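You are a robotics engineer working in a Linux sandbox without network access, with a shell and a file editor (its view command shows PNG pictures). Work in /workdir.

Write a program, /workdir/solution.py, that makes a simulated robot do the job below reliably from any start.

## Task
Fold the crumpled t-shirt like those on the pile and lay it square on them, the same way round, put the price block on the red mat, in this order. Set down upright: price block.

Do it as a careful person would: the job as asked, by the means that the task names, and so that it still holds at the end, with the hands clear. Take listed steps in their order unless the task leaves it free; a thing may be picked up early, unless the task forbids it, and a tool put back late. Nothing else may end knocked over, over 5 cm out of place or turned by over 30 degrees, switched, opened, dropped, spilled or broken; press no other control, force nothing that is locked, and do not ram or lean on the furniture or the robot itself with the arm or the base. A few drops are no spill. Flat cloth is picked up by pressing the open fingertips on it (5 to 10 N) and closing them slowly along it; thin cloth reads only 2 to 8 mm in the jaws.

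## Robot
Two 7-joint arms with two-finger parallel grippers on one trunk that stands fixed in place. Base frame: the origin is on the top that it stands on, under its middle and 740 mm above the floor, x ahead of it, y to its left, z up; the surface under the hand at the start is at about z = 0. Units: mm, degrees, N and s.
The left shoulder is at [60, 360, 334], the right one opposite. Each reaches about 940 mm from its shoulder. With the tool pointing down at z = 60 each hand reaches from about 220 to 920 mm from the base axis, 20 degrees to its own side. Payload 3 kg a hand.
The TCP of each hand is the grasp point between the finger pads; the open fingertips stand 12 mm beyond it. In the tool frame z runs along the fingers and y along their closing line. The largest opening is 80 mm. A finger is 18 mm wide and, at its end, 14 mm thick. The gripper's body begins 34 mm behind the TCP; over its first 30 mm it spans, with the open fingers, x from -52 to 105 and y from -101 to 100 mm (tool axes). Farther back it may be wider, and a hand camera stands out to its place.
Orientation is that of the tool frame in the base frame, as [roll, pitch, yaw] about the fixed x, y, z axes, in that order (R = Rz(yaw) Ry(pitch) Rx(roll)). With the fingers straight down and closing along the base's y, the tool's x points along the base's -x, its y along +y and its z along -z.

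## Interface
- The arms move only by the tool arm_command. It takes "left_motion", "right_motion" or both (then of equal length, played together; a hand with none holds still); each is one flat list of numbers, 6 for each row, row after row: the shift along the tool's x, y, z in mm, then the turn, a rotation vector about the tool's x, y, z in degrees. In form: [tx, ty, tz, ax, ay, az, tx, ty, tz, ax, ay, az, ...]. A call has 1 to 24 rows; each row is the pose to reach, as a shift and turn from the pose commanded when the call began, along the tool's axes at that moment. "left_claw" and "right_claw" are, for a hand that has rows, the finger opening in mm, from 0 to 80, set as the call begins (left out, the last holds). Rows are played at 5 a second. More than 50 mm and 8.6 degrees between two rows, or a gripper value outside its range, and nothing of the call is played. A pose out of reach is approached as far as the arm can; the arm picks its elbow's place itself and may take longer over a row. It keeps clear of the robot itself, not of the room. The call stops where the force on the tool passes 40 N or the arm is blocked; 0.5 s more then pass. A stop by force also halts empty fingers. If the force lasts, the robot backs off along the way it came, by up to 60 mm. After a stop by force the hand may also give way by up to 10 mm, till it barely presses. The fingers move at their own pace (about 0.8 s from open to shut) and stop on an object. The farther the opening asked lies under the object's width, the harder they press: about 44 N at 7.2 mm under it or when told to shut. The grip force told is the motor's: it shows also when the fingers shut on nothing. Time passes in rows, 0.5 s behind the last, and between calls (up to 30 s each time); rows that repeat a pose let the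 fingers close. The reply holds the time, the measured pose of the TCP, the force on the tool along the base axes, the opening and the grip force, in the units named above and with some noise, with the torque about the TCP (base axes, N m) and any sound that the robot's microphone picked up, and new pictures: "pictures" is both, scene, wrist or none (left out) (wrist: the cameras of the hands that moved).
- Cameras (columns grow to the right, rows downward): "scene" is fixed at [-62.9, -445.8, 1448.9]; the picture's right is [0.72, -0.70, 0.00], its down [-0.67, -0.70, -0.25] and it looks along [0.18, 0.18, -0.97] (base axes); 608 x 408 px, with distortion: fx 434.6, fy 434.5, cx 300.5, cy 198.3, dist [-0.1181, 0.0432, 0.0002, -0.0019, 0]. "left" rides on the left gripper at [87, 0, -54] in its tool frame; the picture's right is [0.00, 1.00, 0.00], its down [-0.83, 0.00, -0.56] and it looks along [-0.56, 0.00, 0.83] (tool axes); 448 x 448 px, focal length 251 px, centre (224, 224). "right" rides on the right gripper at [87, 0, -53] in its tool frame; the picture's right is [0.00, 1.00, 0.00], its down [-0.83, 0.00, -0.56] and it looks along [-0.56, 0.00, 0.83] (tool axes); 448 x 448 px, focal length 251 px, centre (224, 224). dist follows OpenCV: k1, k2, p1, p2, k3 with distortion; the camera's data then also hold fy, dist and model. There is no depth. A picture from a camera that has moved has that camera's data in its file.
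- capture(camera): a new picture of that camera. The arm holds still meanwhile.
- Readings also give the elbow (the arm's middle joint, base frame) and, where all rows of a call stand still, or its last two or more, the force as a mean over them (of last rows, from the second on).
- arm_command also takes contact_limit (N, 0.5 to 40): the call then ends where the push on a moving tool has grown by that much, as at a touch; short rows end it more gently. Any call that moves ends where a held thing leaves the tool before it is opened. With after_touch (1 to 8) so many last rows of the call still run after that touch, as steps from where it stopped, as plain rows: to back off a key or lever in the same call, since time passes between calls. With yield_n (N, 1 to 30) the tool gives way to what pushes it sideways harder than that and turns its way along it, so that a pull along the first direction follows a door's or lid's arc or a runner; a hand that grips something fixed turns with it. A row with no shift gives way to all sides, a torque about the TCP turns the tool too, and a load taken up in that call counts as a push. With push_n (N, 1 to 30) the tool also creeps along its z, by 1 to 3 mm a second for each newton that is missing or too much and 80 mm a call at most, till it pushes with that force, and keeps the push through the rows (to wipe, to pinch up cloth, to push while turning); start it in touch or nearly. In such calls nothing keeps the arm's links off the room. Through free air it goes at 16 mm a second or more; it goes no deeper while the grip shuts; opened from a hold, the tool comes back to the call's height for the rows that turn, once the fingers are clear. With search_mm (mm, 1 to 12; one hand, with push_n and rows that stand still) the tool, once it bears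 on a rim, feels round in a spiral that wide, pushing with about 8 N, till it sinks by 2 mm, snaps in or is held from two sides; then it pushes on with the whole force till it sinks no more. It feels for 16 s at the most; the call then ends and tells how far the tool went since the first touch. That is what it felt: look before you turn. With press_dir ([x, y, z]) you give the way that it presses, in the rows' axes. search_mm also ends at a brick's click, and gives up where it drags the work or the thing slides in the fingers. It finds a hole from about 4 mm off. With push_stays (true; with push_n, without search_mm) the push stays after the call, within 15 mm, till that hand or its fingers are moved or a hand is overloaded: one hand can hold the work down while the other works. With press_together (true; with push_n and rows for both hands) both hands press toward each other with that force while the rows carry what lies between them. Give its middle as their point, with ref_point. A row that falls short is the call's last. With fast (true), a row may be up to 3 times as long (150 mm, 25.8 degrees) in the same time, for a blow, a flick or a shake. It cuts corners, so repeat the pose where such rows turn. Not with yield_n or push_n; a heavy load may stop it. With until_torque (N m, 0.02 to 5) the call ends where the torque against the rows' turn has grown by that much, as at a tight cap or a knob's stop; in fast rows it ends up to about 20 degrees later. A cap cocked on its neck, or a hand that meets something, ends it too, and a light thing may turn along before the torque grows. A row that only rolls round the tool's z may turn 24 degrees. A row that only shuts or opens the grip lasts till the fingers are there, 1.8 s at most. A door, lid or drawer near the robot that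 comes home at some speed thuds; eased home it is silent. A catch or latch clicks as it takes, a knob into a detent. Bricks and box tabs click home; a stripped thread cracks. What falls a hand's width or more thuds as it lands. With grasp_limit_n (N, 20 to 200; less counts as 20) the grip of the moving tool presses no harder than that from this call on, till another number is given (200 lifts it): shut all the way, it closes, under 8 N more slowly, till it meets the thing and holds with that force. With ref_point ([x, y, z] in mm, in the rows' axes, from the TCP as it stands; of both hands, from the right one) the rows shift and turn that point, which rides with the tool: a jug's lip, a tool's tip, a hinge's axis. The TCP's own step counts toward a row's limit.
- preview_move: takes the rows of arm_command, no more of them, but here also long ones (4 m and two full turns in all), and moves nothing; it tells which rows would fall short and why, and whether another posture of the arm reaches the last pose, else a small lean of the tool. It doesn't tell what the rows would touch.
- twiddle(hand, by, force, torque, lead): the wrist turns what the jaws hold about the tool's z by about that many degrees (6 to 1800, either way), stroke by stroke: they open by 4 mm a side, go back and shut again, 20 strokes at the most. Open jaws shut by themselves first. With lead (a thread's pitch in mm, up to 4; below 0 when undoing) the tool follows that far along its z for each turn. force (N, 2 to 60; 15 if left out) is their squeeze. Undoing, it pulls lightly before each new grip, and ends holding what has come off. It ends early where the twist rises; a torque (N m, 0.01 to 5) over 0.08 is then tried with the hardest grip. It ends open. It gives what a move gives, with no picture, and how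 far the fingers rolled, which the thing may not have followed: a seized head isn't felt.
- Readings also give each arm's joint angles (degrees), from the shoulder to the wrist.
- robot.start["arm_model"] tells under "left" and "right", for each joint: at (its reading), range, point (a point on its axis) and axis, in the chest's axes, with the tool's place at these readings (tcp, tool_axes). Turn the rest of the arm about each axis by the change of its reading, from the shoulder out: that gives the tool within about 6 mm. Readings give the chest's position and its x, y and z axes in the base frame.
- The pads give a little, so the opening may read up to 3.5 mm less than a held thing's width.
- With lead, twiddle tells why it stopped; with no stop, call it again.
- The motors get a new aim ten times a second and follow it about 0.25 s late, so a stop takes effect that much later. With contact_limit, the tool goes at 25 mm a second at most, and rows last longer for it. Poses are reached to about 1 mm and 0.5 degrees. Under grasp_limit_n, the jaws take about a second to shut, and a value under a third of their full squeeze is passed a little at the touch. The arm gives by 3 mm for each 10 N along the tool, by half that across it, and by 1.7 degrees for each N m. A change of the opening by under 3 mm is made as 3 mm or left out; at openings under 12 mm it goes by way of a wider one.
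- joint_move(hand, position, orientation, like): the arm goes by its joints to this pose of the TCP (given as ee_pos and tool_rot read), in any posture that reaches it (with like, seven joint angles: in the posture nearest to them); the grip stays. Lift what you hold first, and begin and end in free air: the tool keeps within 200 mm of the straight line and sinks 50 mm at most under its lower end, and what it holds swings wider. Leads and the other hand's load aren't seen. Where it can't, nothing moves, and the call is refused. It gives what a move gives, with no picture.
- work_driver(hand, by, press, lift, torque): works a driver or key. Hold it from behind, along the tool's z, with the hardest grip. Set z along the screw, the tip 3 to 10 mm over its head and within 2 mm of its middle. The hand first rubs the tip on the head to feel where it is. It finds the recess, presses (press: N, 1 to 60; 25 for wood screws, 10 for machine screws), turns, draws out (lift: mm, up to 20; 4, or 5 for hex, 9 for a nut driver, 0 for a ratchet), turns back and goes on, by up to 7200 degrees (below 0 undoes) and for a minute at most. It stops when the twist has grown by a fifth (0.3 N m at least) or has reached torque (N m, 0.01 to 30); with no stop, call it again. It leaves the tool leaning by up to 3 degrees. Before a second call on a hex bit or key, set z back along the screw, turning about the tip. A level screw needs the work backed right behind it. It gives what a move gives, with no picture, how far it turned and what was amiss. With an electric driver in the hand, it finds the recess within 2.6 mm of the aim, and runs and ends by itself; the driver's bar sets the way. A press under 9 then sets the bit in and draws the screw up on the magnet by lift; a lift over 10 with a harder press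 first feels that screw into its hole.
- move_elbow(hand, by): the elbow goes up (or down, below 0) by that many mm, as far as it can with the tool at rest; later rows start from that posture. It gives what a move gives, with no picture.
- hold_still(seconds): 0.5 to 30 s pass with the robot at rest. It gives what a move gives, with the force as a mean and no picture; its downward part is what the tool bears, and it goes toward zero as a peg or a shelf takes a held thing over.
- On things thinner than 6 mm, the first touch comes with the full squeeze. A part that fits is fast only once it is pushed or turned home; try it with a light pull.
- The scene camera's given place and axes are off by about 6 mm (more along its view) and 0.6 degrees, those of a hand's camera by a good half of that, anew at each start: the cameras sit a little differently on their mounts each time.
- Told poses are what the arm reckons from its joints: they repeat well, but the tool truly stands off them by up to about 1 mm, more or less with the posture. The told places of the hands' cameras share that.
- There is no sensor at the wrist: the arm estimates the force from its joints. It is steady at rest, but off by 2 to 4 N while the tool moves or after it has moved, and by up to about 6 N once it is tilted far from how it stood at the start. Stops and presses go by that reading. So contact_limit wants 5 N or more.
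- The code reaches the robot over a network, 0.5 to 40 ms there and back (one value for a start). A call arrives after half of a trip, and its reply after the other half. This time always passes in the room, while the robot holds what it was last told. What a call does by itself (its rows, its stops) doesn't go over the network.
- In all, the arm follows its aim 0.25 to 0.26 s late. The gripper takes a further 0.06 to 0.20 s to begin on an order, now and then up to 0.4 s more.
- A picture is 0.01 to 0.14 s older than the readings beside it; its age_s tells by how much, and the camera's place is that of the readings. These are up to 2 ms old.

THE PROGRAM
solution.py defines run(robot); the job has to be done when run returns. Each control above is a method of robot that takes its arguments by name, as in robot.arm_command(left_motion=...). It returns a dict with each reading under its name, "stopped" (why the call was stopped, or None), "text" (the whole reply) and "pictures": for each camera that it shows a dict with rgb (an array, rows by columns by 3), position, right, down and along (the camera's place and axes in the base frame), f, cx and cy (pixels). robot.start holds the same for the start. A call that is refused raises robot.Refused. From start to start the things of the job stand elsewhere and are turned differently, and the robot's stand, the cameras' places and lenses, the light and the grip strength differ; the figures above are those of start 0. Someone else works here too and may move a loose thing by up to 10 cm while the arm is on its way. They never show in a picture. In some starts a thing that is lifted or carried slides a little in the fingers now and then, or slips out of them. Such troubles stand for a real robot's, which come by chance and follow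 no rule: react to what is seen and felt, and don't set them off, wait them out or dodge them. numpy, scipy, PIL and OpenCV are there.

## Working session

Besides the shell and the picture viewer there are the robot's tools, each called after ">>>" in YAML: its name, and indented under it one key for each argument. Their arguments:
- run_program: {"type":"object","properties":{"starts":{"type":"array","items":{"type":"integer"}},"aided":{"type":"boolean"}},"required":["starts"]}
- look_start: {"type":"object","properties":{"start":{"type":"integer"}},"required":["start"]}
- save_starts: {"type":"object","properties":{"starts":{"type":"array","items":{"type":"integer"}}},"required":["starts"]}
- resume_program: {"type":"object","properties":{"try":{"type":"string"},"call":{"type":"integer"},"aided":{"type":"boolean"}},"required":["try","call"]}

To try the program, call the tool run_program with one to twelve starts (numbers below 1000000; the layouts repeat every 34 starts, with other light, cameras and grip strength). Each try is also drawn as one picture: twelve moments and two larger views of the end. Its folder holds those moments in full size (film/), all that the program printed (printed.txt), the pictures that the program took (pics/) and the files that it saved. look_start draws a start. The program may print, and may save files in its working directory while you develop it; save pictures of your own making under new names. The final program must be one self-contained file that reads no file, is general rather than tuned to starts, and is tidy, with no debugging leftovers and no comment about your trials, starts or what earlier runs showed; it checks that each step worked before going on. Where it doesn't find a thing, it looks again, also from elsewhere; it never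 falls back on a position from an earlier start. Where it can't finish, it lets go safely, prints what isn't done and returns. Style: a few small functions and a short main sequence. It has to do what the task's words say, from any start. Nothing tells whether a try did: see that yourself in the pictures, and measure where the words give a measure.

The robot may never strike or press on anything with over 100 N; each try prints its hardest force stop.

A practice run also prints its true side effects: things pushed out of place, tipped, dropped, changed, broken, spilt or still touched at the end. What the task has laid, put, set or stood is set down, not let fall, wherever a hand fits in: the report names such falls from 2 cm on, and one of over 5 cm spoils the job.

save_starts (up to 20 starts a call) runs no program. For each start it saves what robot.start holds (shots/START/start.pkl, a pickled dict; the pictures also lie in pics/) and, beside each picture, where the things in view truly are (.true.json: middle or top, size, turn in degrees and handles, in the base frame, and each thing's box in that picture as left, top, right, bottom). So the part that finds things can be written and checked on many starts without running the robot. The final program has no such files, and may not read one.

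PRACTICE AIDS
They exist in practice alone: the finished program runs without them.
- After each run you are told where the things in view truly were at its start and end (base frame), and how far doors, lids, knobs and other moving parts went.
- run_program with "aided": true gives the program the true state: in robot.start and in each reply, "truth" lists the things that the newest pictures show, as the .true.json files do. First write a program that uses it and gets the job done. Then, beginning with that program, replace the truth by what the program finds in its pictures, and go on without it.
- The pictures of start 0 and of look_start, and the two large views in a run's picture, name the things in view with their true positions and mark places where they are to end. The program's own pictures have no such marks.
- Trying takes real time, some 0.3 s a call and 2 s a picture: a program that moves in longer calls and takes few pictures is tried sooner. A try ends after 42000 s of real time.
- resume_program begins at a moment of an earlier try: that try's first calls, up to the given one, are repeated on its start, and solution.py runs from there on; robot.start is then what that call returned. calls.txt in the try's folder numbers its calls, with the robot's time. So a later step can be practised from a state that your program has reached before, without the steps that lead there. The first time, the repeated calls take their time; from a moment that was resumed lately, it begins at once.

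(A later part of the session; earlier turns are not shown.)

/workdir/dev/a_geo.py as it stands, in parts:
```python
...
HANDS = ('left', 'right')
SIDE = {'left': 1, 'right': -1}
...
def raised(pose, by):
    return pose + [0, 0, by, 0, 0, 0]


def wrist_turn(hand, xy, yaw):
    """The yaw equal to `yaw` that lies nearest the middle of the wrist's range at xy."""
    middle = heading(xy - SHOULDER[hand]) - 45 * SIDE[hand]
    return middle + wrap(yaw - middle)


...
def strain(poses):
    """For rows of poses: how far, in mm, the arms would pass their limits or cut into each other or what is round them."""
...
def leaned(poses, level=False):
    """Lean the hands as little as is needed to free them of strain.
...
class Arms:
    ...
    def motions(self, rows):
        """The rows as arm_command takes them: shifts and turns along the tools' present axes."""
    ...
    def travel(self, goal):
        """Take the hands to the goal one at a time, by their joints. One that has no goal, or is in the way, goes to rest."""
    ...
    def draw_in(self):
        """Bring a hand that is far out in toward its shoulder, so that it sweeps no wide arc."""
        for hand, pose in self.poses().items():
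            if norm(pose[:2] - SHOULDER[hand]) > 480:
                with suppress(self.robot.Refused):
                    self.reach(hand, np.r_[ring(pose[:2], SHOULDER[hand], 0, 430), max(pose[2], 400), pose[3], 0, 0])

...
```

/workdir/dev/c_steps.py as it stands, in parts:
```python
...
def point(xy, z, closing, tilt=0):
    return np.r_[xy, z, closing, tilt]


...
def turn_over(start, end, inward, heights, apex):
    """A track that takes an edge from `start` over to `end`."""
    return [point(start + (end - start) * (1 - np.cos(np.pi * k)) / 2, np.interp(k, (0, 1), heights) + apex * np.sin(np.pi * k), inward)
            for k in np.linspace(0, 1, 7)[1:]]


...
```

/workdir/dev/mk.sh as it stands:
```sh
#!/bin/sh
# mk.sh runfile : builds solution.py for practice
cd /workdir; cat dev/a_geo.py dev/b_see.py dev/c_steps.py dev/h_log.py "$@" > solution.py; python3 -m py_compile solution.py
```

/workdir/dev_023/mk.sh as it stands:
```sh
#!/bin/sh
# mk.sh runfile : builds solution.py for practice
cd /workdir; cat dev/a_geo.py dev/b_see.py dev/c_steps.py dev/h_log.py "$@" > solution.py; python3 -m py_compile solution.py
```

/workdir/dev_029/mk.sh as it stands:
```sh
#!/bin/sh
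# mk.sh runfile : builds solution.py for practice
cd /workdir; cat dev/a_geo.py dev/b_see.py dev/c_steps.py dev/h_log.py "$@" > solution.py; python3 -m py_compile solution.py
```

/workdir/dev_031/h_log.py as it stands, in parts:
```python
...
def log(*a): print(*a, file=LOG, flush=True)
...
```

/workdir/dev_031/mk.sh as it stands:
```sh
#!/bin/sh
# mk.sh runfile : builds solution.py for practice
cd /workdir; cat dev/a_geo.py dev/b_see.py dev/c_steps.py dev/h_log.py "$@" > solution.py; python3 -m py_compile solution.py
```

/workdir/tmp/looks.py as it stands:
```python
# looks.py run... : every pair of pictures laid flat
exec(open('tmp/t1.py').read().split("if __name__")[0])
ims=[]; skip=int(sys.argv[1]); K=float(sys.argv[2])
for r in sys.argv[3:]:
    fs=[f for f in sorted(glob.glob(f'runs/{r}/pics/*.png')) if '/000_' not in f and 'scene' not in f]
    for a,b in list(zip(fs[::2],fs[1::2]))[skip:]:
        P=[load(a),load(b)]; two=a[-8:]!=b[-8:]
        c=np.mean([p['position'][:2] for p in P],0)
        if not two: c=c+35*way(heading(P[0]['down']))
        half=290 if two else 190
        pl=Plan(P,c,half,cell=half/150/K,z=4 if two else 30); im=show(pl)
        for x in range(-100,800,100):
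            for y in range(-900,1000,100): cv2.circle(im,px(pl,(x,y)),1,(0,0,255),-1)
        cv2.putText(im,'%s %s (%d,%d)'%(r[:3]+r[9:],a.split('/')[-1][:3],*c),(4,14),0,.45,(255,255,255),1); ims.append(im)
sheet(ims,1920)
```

```bash
cd /workdir; python3 tmp/looks.py 7 1 039_start7 039_start2; python3 - <<'E'
import cv2
im=cv2.imread('/workdir/tmp/v.jpg'); print(im.shape)
E
```

```text
(900, 1800, 3)
```

View /workdir/tmp/v.jpg

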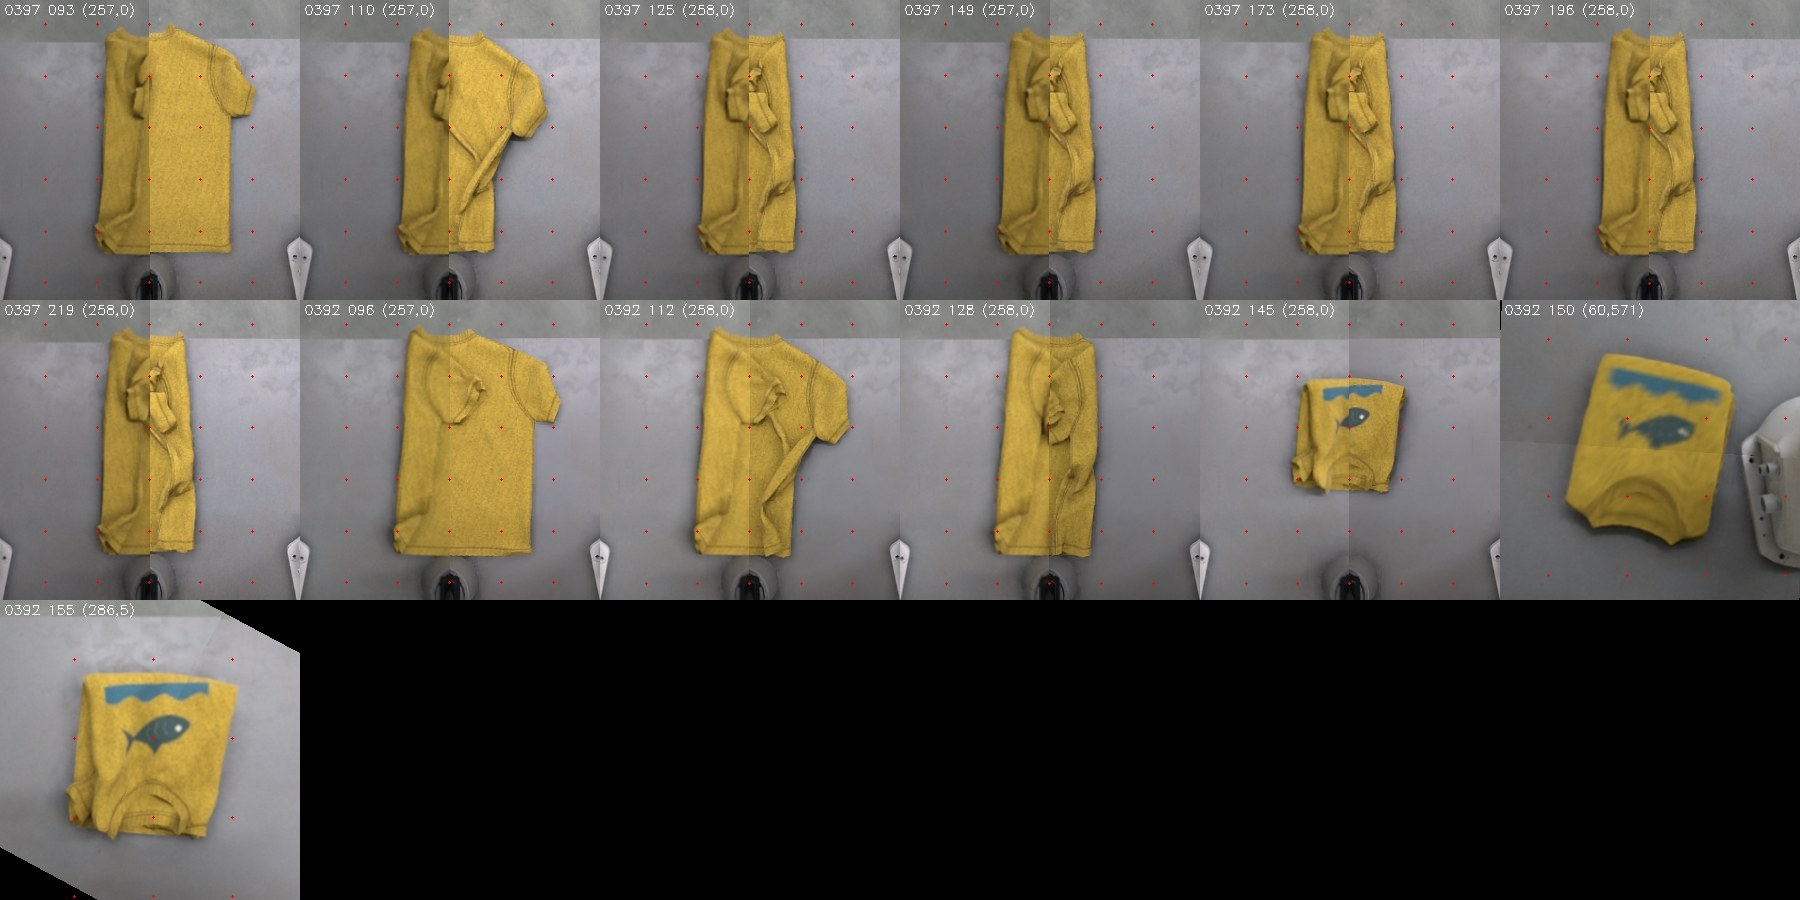

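```bash
cd /workdir; grep -h 'preview' runs/039_start32/log.txt | head -2 | cut -c1-330; grep -B4 -m1 'preview' runs/039_start32/log.txt | cut -c1-200; cat > dev/r9.py <<'E'
def run(robot):
    arms = Arms(robot); arms.draw_in(); arms.travel({})
    import re
    def tracks(s1, s2, l1, l2, hh, c1, c2):
        sh = 'left' if hh == 'right' else 'right'; out = {}
        for hand, s, grip, lean, cam in ((hh, s1, 137, l1, c1), (sh, s2, 172, l2, c2)):
            start, end = np.array([58. + s, grip]), np.array([58. + s, 170 - grip + 12])
            pts = [point(start + [0, 18], 121, 0), point(start + [0, 18], 18, 0)] + turn_over(start, end, 0, (18, 28), 0.75 * (grip - 85))
            out[hand] = [np.r_[p[:3], wrist_turn(hand, start, cam), -lean, 0] for p in pts]
        return [{h: out[h][i] for h in out} for i in range(8)]
    for hh, c1, c2 in product(('right', 'left'), (0, 180), (0, 180)):
        try: arms.travel(leaned({h: raised(p, 30) for h, p in tracks(75, 330, 12, 15, hh, c1, c2)[0].items()}))
        except Failed: log(hh, c1, c2, 'no hover'); continue
        log(hh, c1, c2, [np.round(arms.reading[h + '_joint angles']).astype(int).tolist() for h in HANDS])
        for s1, s2 in product((25, 45, 65), (290, 325)):
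            res = []
            for l1, l2 in ((0, 0), (8, 0), (8, 12), (16, 0), (16, 12), (16, 22), (24, 22)):
                st = tracks(s1, s2, l1, l2, hh, c1, c2)
                t = robot.preview_move(**arms.motions(st))['text']
                f = re.findall(r'\(row (\d+): ([^;]*); short by ([\d.]+)', t)
                R = {h: np.array([r[h] for r in st[1:]]) for h in HANDS}
                res.append('%d/%d:%s(%d)' % (l1, l2, 'ok' if 'short' not in t else ','.join('%s%s%d' % (a, 'A' if 'other arm' in b else 'J' if 'joint' in b else 'S' if 'itself' in b or 'own' in b else '?' + b[-14:], float(c)) for a, b, c in f[:2]), strain(R).max()))
            log('  ', s1, s2, *res)
    arms.travel({})
E
sh dev/mk.sh dev/r9.py
```

```text
53 preview left hand would fall short: row 11 (row 11: the arm would meet the other arm; short by 11.0 mm and 1.0 degrees; another posture of the arm reaches the last pose)
62 preview left hand would fall short: row 11 (row 11: the arm would meet the other arm; short by 20.0 mm and 5.0 degrees; another posture of the arm reaches the last pose)
hem [244. -32.] 4.5 319 0.977
  ways [(('l', (-90, 90)), 82, 15), (('l', (90, 90)), 154, 79), (('l', (-90, -90)), 176, 97)]
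51 joi 0 l t=91.7 real=759  l(244 109 120) F2 o80.0 j-9,3,166,-5 r(258 -150 400) F-1 o80.0 j-46,1,148,-3
52 joi 0 r t=93.4 real=763  l(244 110 120) F2 o80.0 j-9,3,166,-5 r(264 -172 120) F1 o80.0 j-10,10,166,-17
53 preview left hand would fall short: row 11 (row 11: the arm would meet the other arm; short by 11.0 mm and 1.0 degrees; another posture of the arm reaches the last pose)
```

>>> run_program:
  starts: [9]
  aided: true

```text
start 9: the program ran to its end; ended at 90 s after 354 calls; force stops 0; side effects: none; picture: runs/040_start9/film.png
truly, at the start (base frame, mm): yellow t-shirt middle [288.0, -385.0, 28.0], its own corners (two of the hem, then the upper outer ends) [[343.0, -421.0, 2.0], [342.0, -329.0, 2.0], [321.0, -294.0, 1.0], [306.0, -477.0, 1.0]], the middle of its top edge [199.0, -336.0, 2.0], 21% lying open; price block middle [453.0, 296.0, 17.0], turned 5.0 degrees; red mat top [425.0, 125.0, 3.0], turned 90.0 degrees
truly, at the end (base frame, mm): yellow t-shirt middle [288.0, -385.0, 28.0], its own corners (two of the hem, then the upper outer ends) [[343.0, -421.0, 2.0], [342.0, -329.0, 2.0], [321.0, -294.0, 1.0], [306.0, -477.0, 1.0]], the middle of its top edge [199.0, -336.0, 2.0], 21% lying open; price block middle [453.0, 296.0, 17.0], turned 5.0 degrees; red mat top [425.0, 125.0, 3.0], turned 90.0 degrees
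```

```bash
cd /workdir; cut -c1-200 runs/$(ls runs | tail -1)/log.txt
```

```text
right 0 0 [[24, -4, 1, 152, 9, 46, 18], [63, 13, 17, 132, 11, 38, 71]]
   25 290 0/0:ok(82) 8/0:ok(87) 8/12:ok(58) 16/0:ok(89) 16/12:ok(48) 16/22:ok(35) 24/22:ok(22)
   25 325 0/0:ok(81) 8/0:ok(58) 8/12:ok(58) 16/0:ok(58) 16/12:ok(35) 16/22:ok(35) 24/22:ok(14)
   45 290 0/0:ok(86) 8/0:6?e robot's body15(90) 8/12:ok(48) 16/0:ok(93) 16/12:ok(51) 16/22:ok(19) 24/22:ok(27)
   45 325 0/0:ok(65) 8/0:ok(58) 8/12:ok(42) 16/0:ok(62) 16/12:ok(19) 16/22:ok(19) 24/22:ok(0)
   65 290 0/0:ok(88) 8/0:ok(93) 8/12:ok(51) 16/0:ok(98) 16/12:ok(56) 16/22:ok(21) 24/22:ok(45)
   65 325 0/0:ok(57) 8/0:ok(62) 8/12:ok(25) 16/0:ok(65) 16/12:ok(23) 16/22:ok(3) 24/22:ok(12)
right 0 180 [[29, -4, -4, 152, 8, 46, -161], [63, 13, 17, 132, 11, 38, 71]]
   25 290 0/0:ok(82) 8/0:ok(87) 8/12:ok(58) 16/0:ok(89) 16/12:ok(48) 16/22:ok(35) 24/22:ok(22)
   25 325 0/0:ok(81) 8/0:ok(58) 8/12:ok(58) 16/0:ok(58) 16/12:ok(35) 16/22:ok(35) 24/22:ok(14)
   45 290 0/0:ok(86) 8/0:6?e robot's body15(90) 8/12:ok(48) 16/0:ok(93) 16/12:ok(51) 16/22:ok(19) 24/22:ok(27)
   45 325 0/0:ok(65) 8/0:ok(58) 8/12:ok(42) 16/0:ok(62) 16/12:ok(19) 16/22:ok(19) 24/22:ok(7)
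   65 290 0/0:ok(88) 8/0:ok(93) 8/12:ok(51) 16/0:ok(98) 16/12:ok(56) 16/22:ok(22) 24/22:ok(45)
   65 325 0/0:ok(57) 8/0:ok(62) 8/12:ok(25) 16/0:ok(65) 16/12:ok(23) 16/22:ok(7) 24/22:ok(12)
right 180 0 [[22, -4, 4, 152, 10, 46, 18], [72, 13, 8, 132, 14, 38, -112]]
   25 290 0/0:ok(82) 8/0:ok(87) 8/12:ok(58) 16/0:ok(89) 16/12:ok(48) 16/22:ok(35) 24/22:ok(17)
   25 325 0/0:ok(81) 8/0:ok(58) 8/12:ok(58) 16/0:ok(58) 16/12:ok(35) 16/22:ok(35) 24/22:ok(13)
   45 290 0/0:ok(86) 8/0:6?e robot's body17(90) 8/12:ok(48) 16/0:ok(93) 16/12:ok(51) 16/22:ok(19) 24/22:ok(30)
   45 325 0/0:ok(65) 8/0:ok(58) 8/12:ok(42) 16/0:ok(62) 16/12:ok(19) 16/22:ok(19) 24/22:ok(10)
   65 290 0/0:ok(88) 8/0:ok(93) 8/12:ok(51) 16/0:ok(98) 16/12:ok(56) 16/22:ok(21) 24/22:ok(48)
   65 325 0/0:ok(57) 8/0:ok(62) 8/12:ok(25) 16/0:ok(65) 16/12:ok(23) 16/22:ok(3) 24/22:ok(16)
right 180 180 [[27, -4, -2, 152, 9, 46, -161], [72, 13, 8, 132, 14, 38, -112]]
   25 290 0/0:ok(82) 8/0:ok(87) 8/12:ok(58) 16/0:ok(89) 16/12:ok(48) 16/22:ok(35) 24/22:ok(18)
   25 325 0/0:ok(81) 8/0:ok(58) 8/12:ok(58) 16/0:ok(58) 16/12:ok(35) 16/22:ok(35) 24/22:ok(17)
   45 290 0/0:ok(86) 8/0:6?e robot's body17(90) 8/12:ok(48) 16/0:ok(93) 16/12:ok(51) 16/22:ok(19) 24/22:ok(37)
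   45 325 0/0:ok(65) 8/0:ok(58) 8/12:ok(42) 16/0:ok(62) 16/12:ok(19) 16/22:ok(19) 24/22:ok(17)
   65 290 0/0:ok(88) 8/0:ok(93) 8/12:ok(51) 16/0:ok(98) 16/12:ok(56) 16/22:ok(22) 24/22:ok(56)
   65 325 0/0:ok(57) 8/0:ok(62) 8/12:ok(25) 16/0:ok(65) 16/12:ok(23) 16/22:ok(7) 24/22:ok(23)
left 0 0 [[70, -18, -2, 167, 2, 62, 67], [46, 34, 11, 97, 10, 60, 50]]
   25 290 0/0:1J26(63) 8/0:1J21(80) 8/12:1J21(57) 16/0:1J20(96) 16/12:1J20(58) 16/22:1J20(45) 24/22:1J14(38)
   25 325 0/0:1J26(63) 8/0:1J21(57) 8/12:1J21(57) 16/0:1J20(66) 16/12:1J20(45) 16/22:1J20(45) 24/22:1J14(30)
   45 290 0/0:1J18(73) 8/0:1J15(93) 8/12:1J15(54) 16/0:1J25(105) 16/12:1J11(67) 16/22:1J11(35) 24/22:1J8(55)
   45 325 0/0:1J18(59) 8/0:1J15(62) 8/12:1J15(49) 16/0:1J11(75) 16/12:1J11(35) 16/22:1J11(34) 24/22:1J8(27)
   65 290 0/0:1J11(86) 8/0:1J9(102) 8/12:1J9(64) 16/0:1J19(119) 16/12:1J7(82) 16/22:1J7(51) 24/22:1J4(70)
   65 325 0/0:1J11(55) 8/0:1J9(72) 8/12:1J9(40) 16/0:1J7(90) 16/12:1J7(51) 16/22:1J7(30) 24/22:6?e robot's body12(38)
left 0 180 [[70, -18, -2, 167, 2, 62, 67], [46, 35, 11, 95, 12, 63, -131]]
   25 290 0/0:1J26(63) 8/0:1J21(80) 8/12:1J21(57) 16/0:1J20(96) 16/12:1J20(58) 16/22:1J20(52) 24/22:1J14(45)
   25 325 0/0:1J26(63) 8/0:1J21(57) 8/12:1J21(57) 16/0:1J20(66) 16/12:1J20(45) 16/22:1J20(52) 24/22:1J14(38)
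   45 290 0/0:1J18(73) 8/0:1J15(93) 8/12:1J15(54) 16/0:1J25(105) 16/12:1J11(67) 16/22:1J11(42) 24/22:1J8(62)
   45 325 0/0:1J18(59) 8/0:1J15(62) 8/12:1J15(49) 16/0:1J11(75) 16/12:1J11(35) 16/22:1J11(41) 24/22:1J8(34)
   65 290 0/0:1J11(86) 8/0:1J9(102) 8/12:1J9(64) 16/0:1J19(119) 16/12:1J7(82) 16/22:1J7(58) 24/22:ok(77)
   65 325 0/0:1J11(55) 8/0:1J9(72) 8/12:1J9(40) 16/0:1J7(90) 16/12:1J7(51) 16/22:1J7(37) 24/22:6?e robot's body12(45)
left 180 0 [[69, -18, -1, 167, 3, 62, -114], [49, 34, 8, 97, 11, 60, 49]]
   25 290 0/0:1J26(63) 8/0:1J21(80) 8/12:1J21(57) 16/0:1J19(96) 16/12:1J19(58) 16/22:1J19(45) 24/22:1J14(49)
   25 325 0/0:1J26(63) 8/0:1J21(57) 8/12:1J21(57) 16/0:1J19(66) 16/12:1J19(45) 16/22:1J19(45) 24/22:1J14(41)
   45 290 0/0:1J16(76) 8/0:1J14(93) 8/12:1J14(56) 16/0:1J25(105) 16/12:1J11(67) 16/22:1J11(35) 24/22:1J6(65)
   45 325 0/0:1J16(59) 8/0:1J14(62) 8/12:1J14(49) 16/0:1J11(75) 16/12:1J11(35) 16/22:1J11(34) 24/22:1J6(38)
   65 290 0/0:1J11(87) 8/0:1J9(102) 8/12:1J9(64) 16/0:1J19(119) 16/12:1J7(82) 16/22:1J7(51) 24/22:ok(81)
   65 325 0/0:1J11(55) 8/0:1J9(72) 8/12:1J9(40) 16/0:1J7(90) 16/12:1J7(51) 16/22:1J7(30) 24/22:6?e robot's body16(49)
left 180 180 [[69, -18, -1, 167, 3, 62, -114], [46, 35, 10, 95, 12, 63, -132]]
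   25 290 0/0:1J26(63) 8/0:1J21(80) 8/12:1J21(57) 16/0:1J19(96) 16/12:1J19(58) 16/22:1J19(52) 24/22:1J14(56)
   25 325 0/0:1J26(63) 8/0:1J21(57) 8/12:1J21(57) 16/0:1J19(66) 16/12:1J19(45) 16/22:1J19(52) 24/22:1J14(48)
   45 290 0/0:1J16(73) 8/0:1J14(93) 8/12:1J14(54) 16/0:1J25(105) 16/12:1J11(67) 16/22:1J11(42) 24/22:1J7(72)
   45 325 0/0:1J16(59) 8/0:1J14(62) 8/12:1J14(49) 16/0:1J11(75) 16/12:1J11(35) 16/22:1J11(41) 24/22:1J7(45)
   65 290 0/0:1J11(86) 8/0:1J9(102) 8/12:1J9(64) 16/0:1J19(119) 16/12:1J6(82) 16/22:1J6(58) 24/22:ok(88)
   65 325 0/0:1J11(55) 8/0:1J9(72) 8/12:1J9(40) 16/0:1J7(90) 16/12:1J6(51) 16/22:1J6(37) 24/22:6?e robot's body16(56)
```

```bash
cd /workdir; cat > dev/r9.py <<'E'
def run(robot):
    arms = Arms(robot); arms.draw_in(); arms.travel({})
    import re
    def ask(st):
        t = robot.preview_move(**arms.motions(st))['text']
        f = re.findall(r'\(row (\d+): ([^;]*); short by ([\d.]+)', t)
        return '%s(%d)' % ('ok' if 'short' not in t else ','.join('%s%d' % ('A' if 'other arm' in b else 'J' if 'joint' in b else 'B', float(c)) for a, b, c in f[-1:]), strain(st[-1]).max())
    P = lambda x, y, z, lf, ls, yaw=90: {h: np.r_[x, y * SIDE[h], z, -yaw * SIDE[h], -lf, ls * SIDE[h]] for h in HANDS}
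    arms.travel(P(268, 143, 210, 0, 15))
    for x, z, yaw in ((83, 40, 90), (83, 40, 70), (100, 40, 90)):
        log('lay', x, z, yaw, 'sideways 8 14 20 26 32')
        for lf in (0, 10, 20, 30, 40):
            log('  ', lf, *[ask([P(208, 143, 150, lf / 2, 15), P(148, 143, 90, lf * .8, (15 + ls) / 2, yaw), P(x, 143, z, lf, ls, yaw)]) for ls in (8, 14, 20, 26, 32)])
    for x in (465, 195):
        arms.travel(leaned(P(x + 20, 100, 130, 0, 0, 270)))
        log('half', x, 'sideways 0 -5 -10 -15', [np.round(arms.reading[h + '_joint angles']).astype(int).tolist() for h in HANDS])
        for y in (55, 62, 70, 78):
            log('  ', y, *[ask([P(x, y + 15, 70, 0, ls, 270), P(x, y, 18, 0, ls, 270)]) for ls in (0, -5, -10, -15)])
    arms.travel({})
E
sh dev/mk.sh dev/r9.py
```

```text
(no output)
```

>>> run_program:
  starts: [9]
  aided: true

```text
start 9: the program crashed; ended at 47 s after 90 calls; force stops 0; side effects: none; picture: runs/041_start9/film.png
truly, at the start (base frame, mm): yellow t-shirt middle [288.0, -385.0, 28.0], its own corners (two of the hem, then the upper outer ends) [[343.0, -421.0, 2.0], [342.0, -329.0, 2.0], [321.0, -294.0, 1.0], [306.0, -477.0, 1.0]], the middle of its top edge [199.0, -336.0, 2.0], 21% lying open; price block middle [453.0, 296.0, 17.0], turned 5.0 degrees; red mat top [425.0, 125.0, 3.0], turned 90.0 degrees
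truly, at the end (base frame, mm): yellow t-shirt middle [288.0, -385.0, 28.0], its own corners (two of the hem, then the upper outer ends) [[343.0, -421.0, 2.0], [342.0, -329.0, 2.0], [321.0, -294.0, 1.0], [306.0, -477.0, 1.0]], the middle of its top edge [199.0, -336.0, 2.0], 21% lying open; price block middle [453.0, 296.0, 17.0], turned 5.0 degrees; red mat top [425.0, 125.0, 3.0], turned 90.0 degrees; folded yellow t-shirt middle [229.0, 92.0, 31.0], turned 68.0 degrees; folded yellow t-shirt middle [220.0, 88.0, 10.0], turned 65.0 degrees
Traceback (most recent call last):
  File "solution.py", line 981, in run
    arms.travel(leaned(P(x + 20, 100, 130, 0, 0, 270)))
    ~~~~~~~~~~~^^^^^^^^^^^^^^^^^^^^^^^^^^^^^^^^^^^^^^^^
  File "solution.py", line 233, in travel
    raise Failed('there is no free way for the arms')
<run_path>.Failed: there is no free way for the arms
```

```bash
cd /workdir; cut -c1-200 runs/$(ls runs | tail -1)/log.txt
```

```text
lay 83 40 90 sideways 8 14 20 26 32
   0 ok(65) ok(48) ok(50) A31(73) A73(118)
   10 ok(60) ok(44) ok(45) A36(66) A72(99)
   20 ok(50) ok(34) ok(33) A22(57) A72(96)
   30 ok(36) ok(20) ok(16) A27(52) A32(90)
   40 ok(32) ok(19) ok(28) ok(70) A32(111)
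lay 83 40 70 sideways 8 14 20 26 32
   0 ok(65) ok(48) ok(50) A31(73) A73(118)
   10 ok(60) ok(44) ok(45) A36(66) A73(99)
   20 ok(50) ok(34) ok(33) A22(57) A34(96)
   30 ok(36) ok(20) ok(16) A27(52) A32(90)
   40 ok(21) ok(3) ok(8) ok(46) A32(83)
lay 100 40 90 sideways 8 14 20 26 32
   0 ok(64) ok(47) ok(49) A23(70) A59(100)
   10 ok(57) ok(40) ok(41) A30(63) A59(99)
   20 ok(45) ok(29) ok(28) A26(57) A56(96)
   30 ok(29) ok(13) ok(13) A23(52) A25(90)
   40 ok(24) ok(17) ok(28) A10(70) A24(111)
```

```bash
cd /workdir; ls; wc -l dev/*.py; cat dev/a_geo.py
```

```text
__pycache__
dev
dev_023
dev_029
dev_031
pics
runs
shots
solution.py
start0
tmp
  300 dev/a_geo.py
  130 dev/b_see.py
  496 dev/c_steps.py
   40 dev/h_log.py
   38 dev/kin.py
   21 dev/main.py
    1 dev/model.py
   39 dev/r0.py
   17 dev/r1.py
   28 dev/r2.py
   19 dev/r3.py
   11 dev/r4.py
    6 dev/r5.py
   32 dev/r6.py
    3 dev/r7.py
   41 dev/r7lib.py
   19 dev/r8.py
   19 dev/r9.py
 1260 total
"""Fold the crumpled t-shirt, lay it on the pile, and put the price block on the red mat.

A hand's pose is (x, y, z, yaw, lean x, lean y): yaw is the heading that its camera looks toward,
the jaws close across it, and the fingers lean from straight down by so many degrees toward x and y.
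"""
from contextlib import suppress
from itertools import permutations, product

import cv2
import numpy as np
from numpy.linalg import norm
from scipy import ndimage
from scipy.spatial.transform import Rotation

HANDS = ('left', 'right')
SIDE = {'left': 1, 'right': -1}
SHOULDER = {hand: np.array([60.0, 360.0 * SIDE[hand]]) for hand in HANDS}
POLE = np.zeros(2)      # the camera pole on the robot's trunk
TIP = 12                # mm from the TCP to the fingertips
UPPER, FORE = 326.6, 392.8          # lengths of the upper arm and the forearm
KINKS = (14.6, 12.1)                # how far each of them is cranked, in degrees
# The joint angles to keep within; the second keeps the elbows from reaching far behind the robot.
JOINTS = np.array([(-150, 150), (-52, 90), (-1, 1), (60, 167), (-1, 1), (-20, 170), (-200, 110)]).T
# Balls that enclose a hand, in its tool frame, and the radii of these and of the balls on the wrist and forearm.
HAND = np.array([(0, -68, -67), (0, 68, -67), (82, 0, -60), (0, 0, -67), (0, 0, -135), (0, 0, -215)])
RADII = np.array([40, 40, 35, 42, 52, 62, 62, 55, 58, 66, 80])
AHEAD = 675             # no part of an arm goes farther ahead than this
PADS = np.array([0, 31.5, 104.9])           # the finger pads' place before a rightly mounted hand camera
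FINGER_ROW = 284        # the hand's own fingers fill a wrist picture from this row on
# The feet of the pole and of the arms, as circles.
FEET = [((0, 0), 50)] + [((x, y * side), radius) for x, y, radius in ((60, 360, 73), (60, 435, 18), (-20, 360, 84)) for side in (1, -1)]
# Colours, as lowest hue, highest hue and least saturation.
YELLOW, PRINT, WOOD, RED = (36, 65, 0.42), (150, 215, 0.2), (14, 35, 0.22), (345, 372, 0.4)
BLOCK, MAT = (60, 30, 34), (110, 75, 3)     # length, width and height


class Failed(Exception):
    """A step did not work."""


# ---------------------------------------------------------------- geometry

def way(angle):
    return np.array([np.cos(np.radians(angle)), np.sin(np.radians(angle))])


def heading(vector):
    return np.degrees(np.arctan2(vector[1], vector[0]))


def wrap(angle):
    return (angle + 180) % 360 - 180


class Frame:
    """Axes on the table: s runs toward the heading `angle`, t to the left of it."""

    def __init__(self, origin, angle):
        self.origin, self.angle = np.array(origin, float), angle
        self.axes = np.array([way(angle), way(angle + 90)])

    def at(self, s, t=0.0):
        return self.origin + np.array([s, t]) @ self.axes

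    def of(self, points):
        return (points - self.origin) @ self.axes.T


def rotation(pose):
    upright = Rotation.from_euler('xz', pose[..., [3, 3]] * [0, 1] + 180, degrees=True)
    return Rotation.from_rotvec(pose[..., [5, 4, 4]] * [1, -1, 0], degrees=True) * upright


def raised(pose, by):
    return pose + [0, 0, by, 0, 0, 0]


def wrist_turn(hand, xy, yaw):
    """The yaw equal to `yaw` that lies nearest the middle of the wrist's range at xy."""
    middle = heading(xy - SHOULDER[hand]) - 45 * SIDE[hand]
    return middle + wrap(yaw - middle)


def ring(point, centre, least, most=np.inf):
    """The nearest place to `point` that is between least and most from `centre`."""
    distance = norm(point - centre) + 1e-9
    return centre + (point - centre) * np.clip(distance, least, most) / distance


def skeleton(hand, poses):
    """For each pose, roughly: the joint angles with the elbow straight up, and the middles of the arm's balls."""
    tool, shoulder = rotation(poses).as_matrix(), np.r_[SHOULDER[hand], 334]
    balls = poses[:, None, :3] + HAND @ tool.transpose(0, 2, 1)
    top = poses[:, :3] - 207 * tool[:, :, 2] - shoulder
    turn = heading(top.T)
    pitch = heading([-tool[:, 2, 2], (tool[:, :2, 2].T * way(turn)).sum(axis=0)])
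    wrist = np.array([norm(top[:, :2], axis=1), top[:, 2]]) - 88 * way(pitch)
    reach = np.clip(norm(wrist, axis=0), 100, 719)
    lift = heading(wrist) + np.degrees(np.arccos((UPPER ** 2 + reach ** 2 - FORE ** 2) / (2 * UPPER * reach)))
    bend = np.degrees(np.arccos((reach ** 2 - UPPER ** 2 - FORE ** 2) / (2 * UPPER * FORE))) + sum(KINKS)
    tilt, elbow = 90 - KINKS[0] - lift, UPPER * way(lift)
    arm = []
    for part, inward in ((0, 0), (0.05, 70), (0.3, 35), (0.6, 0), (1, 0)):
        out, up = wrist + part * (elbow - wrist)
        arm.append(shoulder + np.r_[out * way(turn) + inward * way(turn - 90 * SIDE[hand]), [up]].T)
    joints = [-SIDE[hand] * turn, tilt, 0 * turn, bend, 0 * turn, 180 - pitch - tilt - bend, SIDE[hand] * (poses[:, 3] - turn)]
    return np.transpose(joints), np.hstack([balls, np.stack(arm, axis=1)])


def strain(poses):
    """For rows of poses: how far, in mm, the arms would pass their limits or cut into each other or what is round them."""
    faults, bodies = [], []
    for hand, rows in poses.items():
        joints, balls = skeleton(hand, np.atleast_2d(rows))
        faults += [2.5 * abs(joints - np.clip(joints, *JOINTS)), RADII + 15 - balls[..., 2], RADII + balls[..., 0] - AHEAD,
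                   RADII + 35 - norm(balls[..., :2] - POLE, axis=-1)]
        faults += [(RADII + 80 - norm(balls[..., :2] - foot, axis=-1)) * (balls[..., 2] < 400) for foot in SHOULDER.values()]
        bodies.append(balls)
    if len(bodies) == 2:
        faults.append((RADII[:, None] + RADII + 35 - norm(bodies[0][:, :, None] - bodies[1][:, None], axis=-1)).max(axis=2))
    return sum(np.maximum(fault, 0).max(axis=1) for fault in faults)


def leaned(poses, level=False):
    """Lean the hands as little as is needed to free them of strain.

    With `level` no lean along a closing line is added, so that both fingertips still reach the table.
    """
    best = dict(poses)
    for step, hand in product((12, 8, 8, 5, 5, 3, 3, 2, 1) if strain(poses)[0] else (), poses):
        ways = poses[hand][3] + np.arange(0, 360, 180 if level else 45)
        tries = best[hand] + np.pad(step * way(ways).T, ((1, 0), (4, 0)))
        lean = norm(tries[:, 4:] - poses[hand][4:], axis=1)
        best[hand] = tries[np.argmin(strain({**best, hand: tries}) + 0.012 * lean ** 2 + 1000 * (lean > 42))]
    return best


def divided(stations, step):
    """Rows through the stations (each a pose for every hand), at most `step` mm and 8 degrees apart."""
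    rows = []
    for a, b in zip(stations, stations[1:]):
        count = max(max(norm(b[h][:3] - a[h][:3]) / step, norm(b[h][3:] - a[h][3:]) / 7.5, 1) for h in b)
        count = int(np.ceil(count))
        rows += [{h: a[h] + (b[h] - a[h]) * i / count for h in b} for i in range(1, count + 1)]
    return rows


def swing(hand, start, goal):
    """Poses on the way that a hand takes round its shoulder when the arm goes by its joints."""
    ends = [pose[:2] - SHOULDER[hand] for pose in (start, goal)]
    poses = np.linspace(start, goal, 16)
    poses[:, :2] = SHOULDER[hand] + (np.linspace(*map(norm, ends), 16) * way(np.linspace(*map(heading, ends), 16))).T
    return poses


def rest(hand):
    return np.array([330, 640 * SIDE[hand], 480, -90 * SIDE[hand], 0, 15 * SIDE[hand]], float)


def over(station, by=100):
    """The station raised, and drawn away from the pole."""
    return leaned({hand: np.r_[ring(pose[:2], POLE, 230), raised(pose, by)[2:]] for hand, pose in station.items()})


# ---------------------------------------------------------------- the arms

class Arms:
    def __init__(self, robot):
        self.robot, self.reading = robot, robot.start
        self.mounts = {hand: mount_error(robot.start['pictures'][hand]) for hand in HANDS}

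    def shots(self, hands=HANDS):
        """A picture from each of the hands, with its camera's place put right."""
        pictures = [self.robot.capture(camera=hand)['pictures'][hand] for hand in hands]
        return [{**p, 'position': p['position'] + self.mounts[hand] @ np.array([p['right'], p['down'], p['along']])}
                for hand, p in zip(hands, pictures)]

    def pose(self, hand):
        turn = Rotation.from_euler('xyz', self.reading[hand + '_tool_rot'], degrees=True)
        fingers = turn.apply([0, 0, 1])
        lean = way(heading(fingers)) * np.degrees(np.arccos(np.clip(-fingers[2], -1, 1)))
        upright = Rotation.from_rotvec([-lean[1], lean[0], 0], degrees=True) * turn
        place = np.array(self.reading[hand + '_ee_pos'], float)
        return np.r_[place, wrist_turn(hand, place[:2], heading(upright.apply([-1, 0, 0]))), lean]

    def poses(self, hands=HANDS):
        return {hand: self.pose(hand) for hand in hands}

    def opening(self, hand):
        return self.reading[hand + '_opening']

    def motions(self, rows):
        """The rows as arm_command takes them: shifts and turns along the tools' present axes."""
        result = {}
        for hand, now in self.poses(rows[0]).items():
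            back = rotation(now).inv()
            shifts = back.apply([row[hand][:3] - now[:3] for row in rows])
            turns = np.array([(back * rotation(row[hand])).as_rotvec(degrees=True) for row in rows])
            for last, turn in zip(turns, turns[1:]):
                if norm(turn - last) > 180:
                    turn -= 360 * turn / norm(turn)
            result[hand + '_motion'] = np.hstack([shifts, turns]).ravel().tolist()
        return result

    def can(self, stations):
        some = [stations[i] for i in np.unique(np.linspace(0, len(stations) - 1, 24).round().astype(int))]
        return 'short' not in self.robot.preview_move(**self.motions(some))['text']

    def play(self, rows, claw=None, **options):
        """Play the rows; tell whether the hands got to the last one."""
        claws = {} if claw is None else {
            hand + '_claw': float(min(width, 80)) for hand, width in zip(rows[0], np.broadcast_to(claw, len(rows[0])))}
        for first in range(0, len(rows), 24):
            part = rows[first:first + 24]
            self.reading = self.robot.arm_command(**self.motions(part), **claws, **options)
            if self.reading['stopped'] or any(norm(self.pose(h)[:3] - p[:3]) > 12 for h, p in part[-1].items()):
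                return False
        return True

    def move(self, stations, step=45, **options):
        if not self.play(divided([self.poses(stations[0])] + stations, step), **options):
            raise Failed('an arm did not get there: %s' % (self.reading['stopped'] or 'out of reach'))

    def travel(self, goal):
        """Take the hands to the goal one at a time, by their joints. One that has no goal, or is in the way, goes to rest."""
        goal = {hand: goal.get(hand, rest(hand)) for hand in HANDS}
        orders = [[(a, first), (b, second), (b, goal[b]), (a, goal[a])] for a, b in permutations(HANDS)
                  for first, second in ((goal[a], goal[b]), (rest(a), goal[b]), (rest(a), rest(b)))]
        for order in sorted(orders, key=self.crowding):
            with suppress(self.robot.Refused):
                if all(self.reach(hand, pose) for hand, pose in order):
                    return
        raise Failed('there is no free way for the arms')

    def draw_in(self):
        """Bring a hand that is far out in toward its shoulder, so that it sweeps no wide arc."""
        for hand, pose in self.poses().items():
            if norm(pose[:2] - SHOULDER[hand]) > 480:
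                with suppress(self.robot.Refused):
                    self.reach(hand, np.r_[ring(pose[:2], SHOULDER[hand], 0, 430), max(pose[2], 400), pose[3], 0, 0])

    def crowding(self, order):
        now, total = self.poses(), 0
        for hand, pose in order:
            if abs(pose - now[hand]).max() > 3:
                total += 5 + strain({**now, hand: swing(hand, now[hand], pose)}).max()
            now[hand] = pose
        return total

    def reach(self, hand, pose):
        if abs(pose - self.pose(hand)).max() > 3:
            self.reading = self.robot.joint_move(
                hand=hand, position=pose[:3].tolist(), orientation=rotation(pose).as_euler('xyz', degrees=True).tolist(),
                like=skeleton(hand, pose[None])[0][0].tolist())
        return abs(pose - self.pose(hand)).max() < 8

    def jaws(self, hands, width, **options):
        self.play([self.poses(hands)], claw=width, **options)

    def let_go(self):
        """Lower what a hand still holds until it touches, open the jaws and lift the hands."""
        holding = [hand for hand in HANDS if self.opening(hand) > 1.2 and self.reading[hand + '_gripper_force'] > 10]
        for z, options in ((140, {}), (20, {'contact_limit': 8})) if holding else ():
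            now = self.poses(holding)
            low = leaned({hand: np.r_[pose[:2], min(pose[2], z), pose[3:]] for hand, pose in now.items()})
            self.play(divided([now, low], 30), **options)
        self.jaws(HANDS, 80)
        now = {hand: pose for hand, pose in self.poses().items() if pose[2] < 200}
        if now:
            self.play(divided([now, over(now)], 35))

    def start_on(self, ways):
        """Hover over the start of the first of the ways that the arms can follow, and return its stations."""
        for stations in ways[:4]:
            with suppress(Failed):
                self.travel(over(stations[0]))
                if self.can(stations + [over(stations[-1])]):
                    return stations
        raise Failed('the arms cannot reach there')


def ways_along(tracks, level=1):
    """The ways to share out tracks among the hands, the easiest first; each is a list of stations.

    A track is a list of (x, y, z, closing direction, lean toward it). At its first `level` points both fingertips touch down.
    """
    options = []
    for hands, flips in product(permutations(HANDS, len(tracks)), product((90, -90), repeat=len(tracks))):
        yaws = [wrist_turn(h, t[0][:2], t[0][3] + flip) - t[0][3] for h, t, flip in zip(hands, tracks, flips)]
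        stations = [leaned({h: np.r_[p[:3], p[3] + yaw, p[4] * way(p[3])] for h, p, yaw in zip(hands, points, yaws)}, i < level)
                    for i, points in enumerate(zip(*tracks))]
        rows = divided([over(stations[0])] + stations + [over(stations[-1])], 30)
        rows = {hand: np.array([row[hand] for row in rows]) for hand in hands}
        worst = strain(rows).max()
        effort = worst + sum(norm(stations[0][h][4:]) + norm(rows[h][:, 4:], axis=1).max()
                             + 0.04 * norm(rows[h][0, :2] - SHOULDER[h]) for h in hands) / 2
        options.append((effort, worst, stations, (hands[0][0], flips)))
    options.sort(key=lambda option: option[0])
    log('  ways', [(o[3], round(o[0]), round(o[1])) for o in options[:3]])
    return [stations for effort, worst, stations, _ in options if worst < 20]
```

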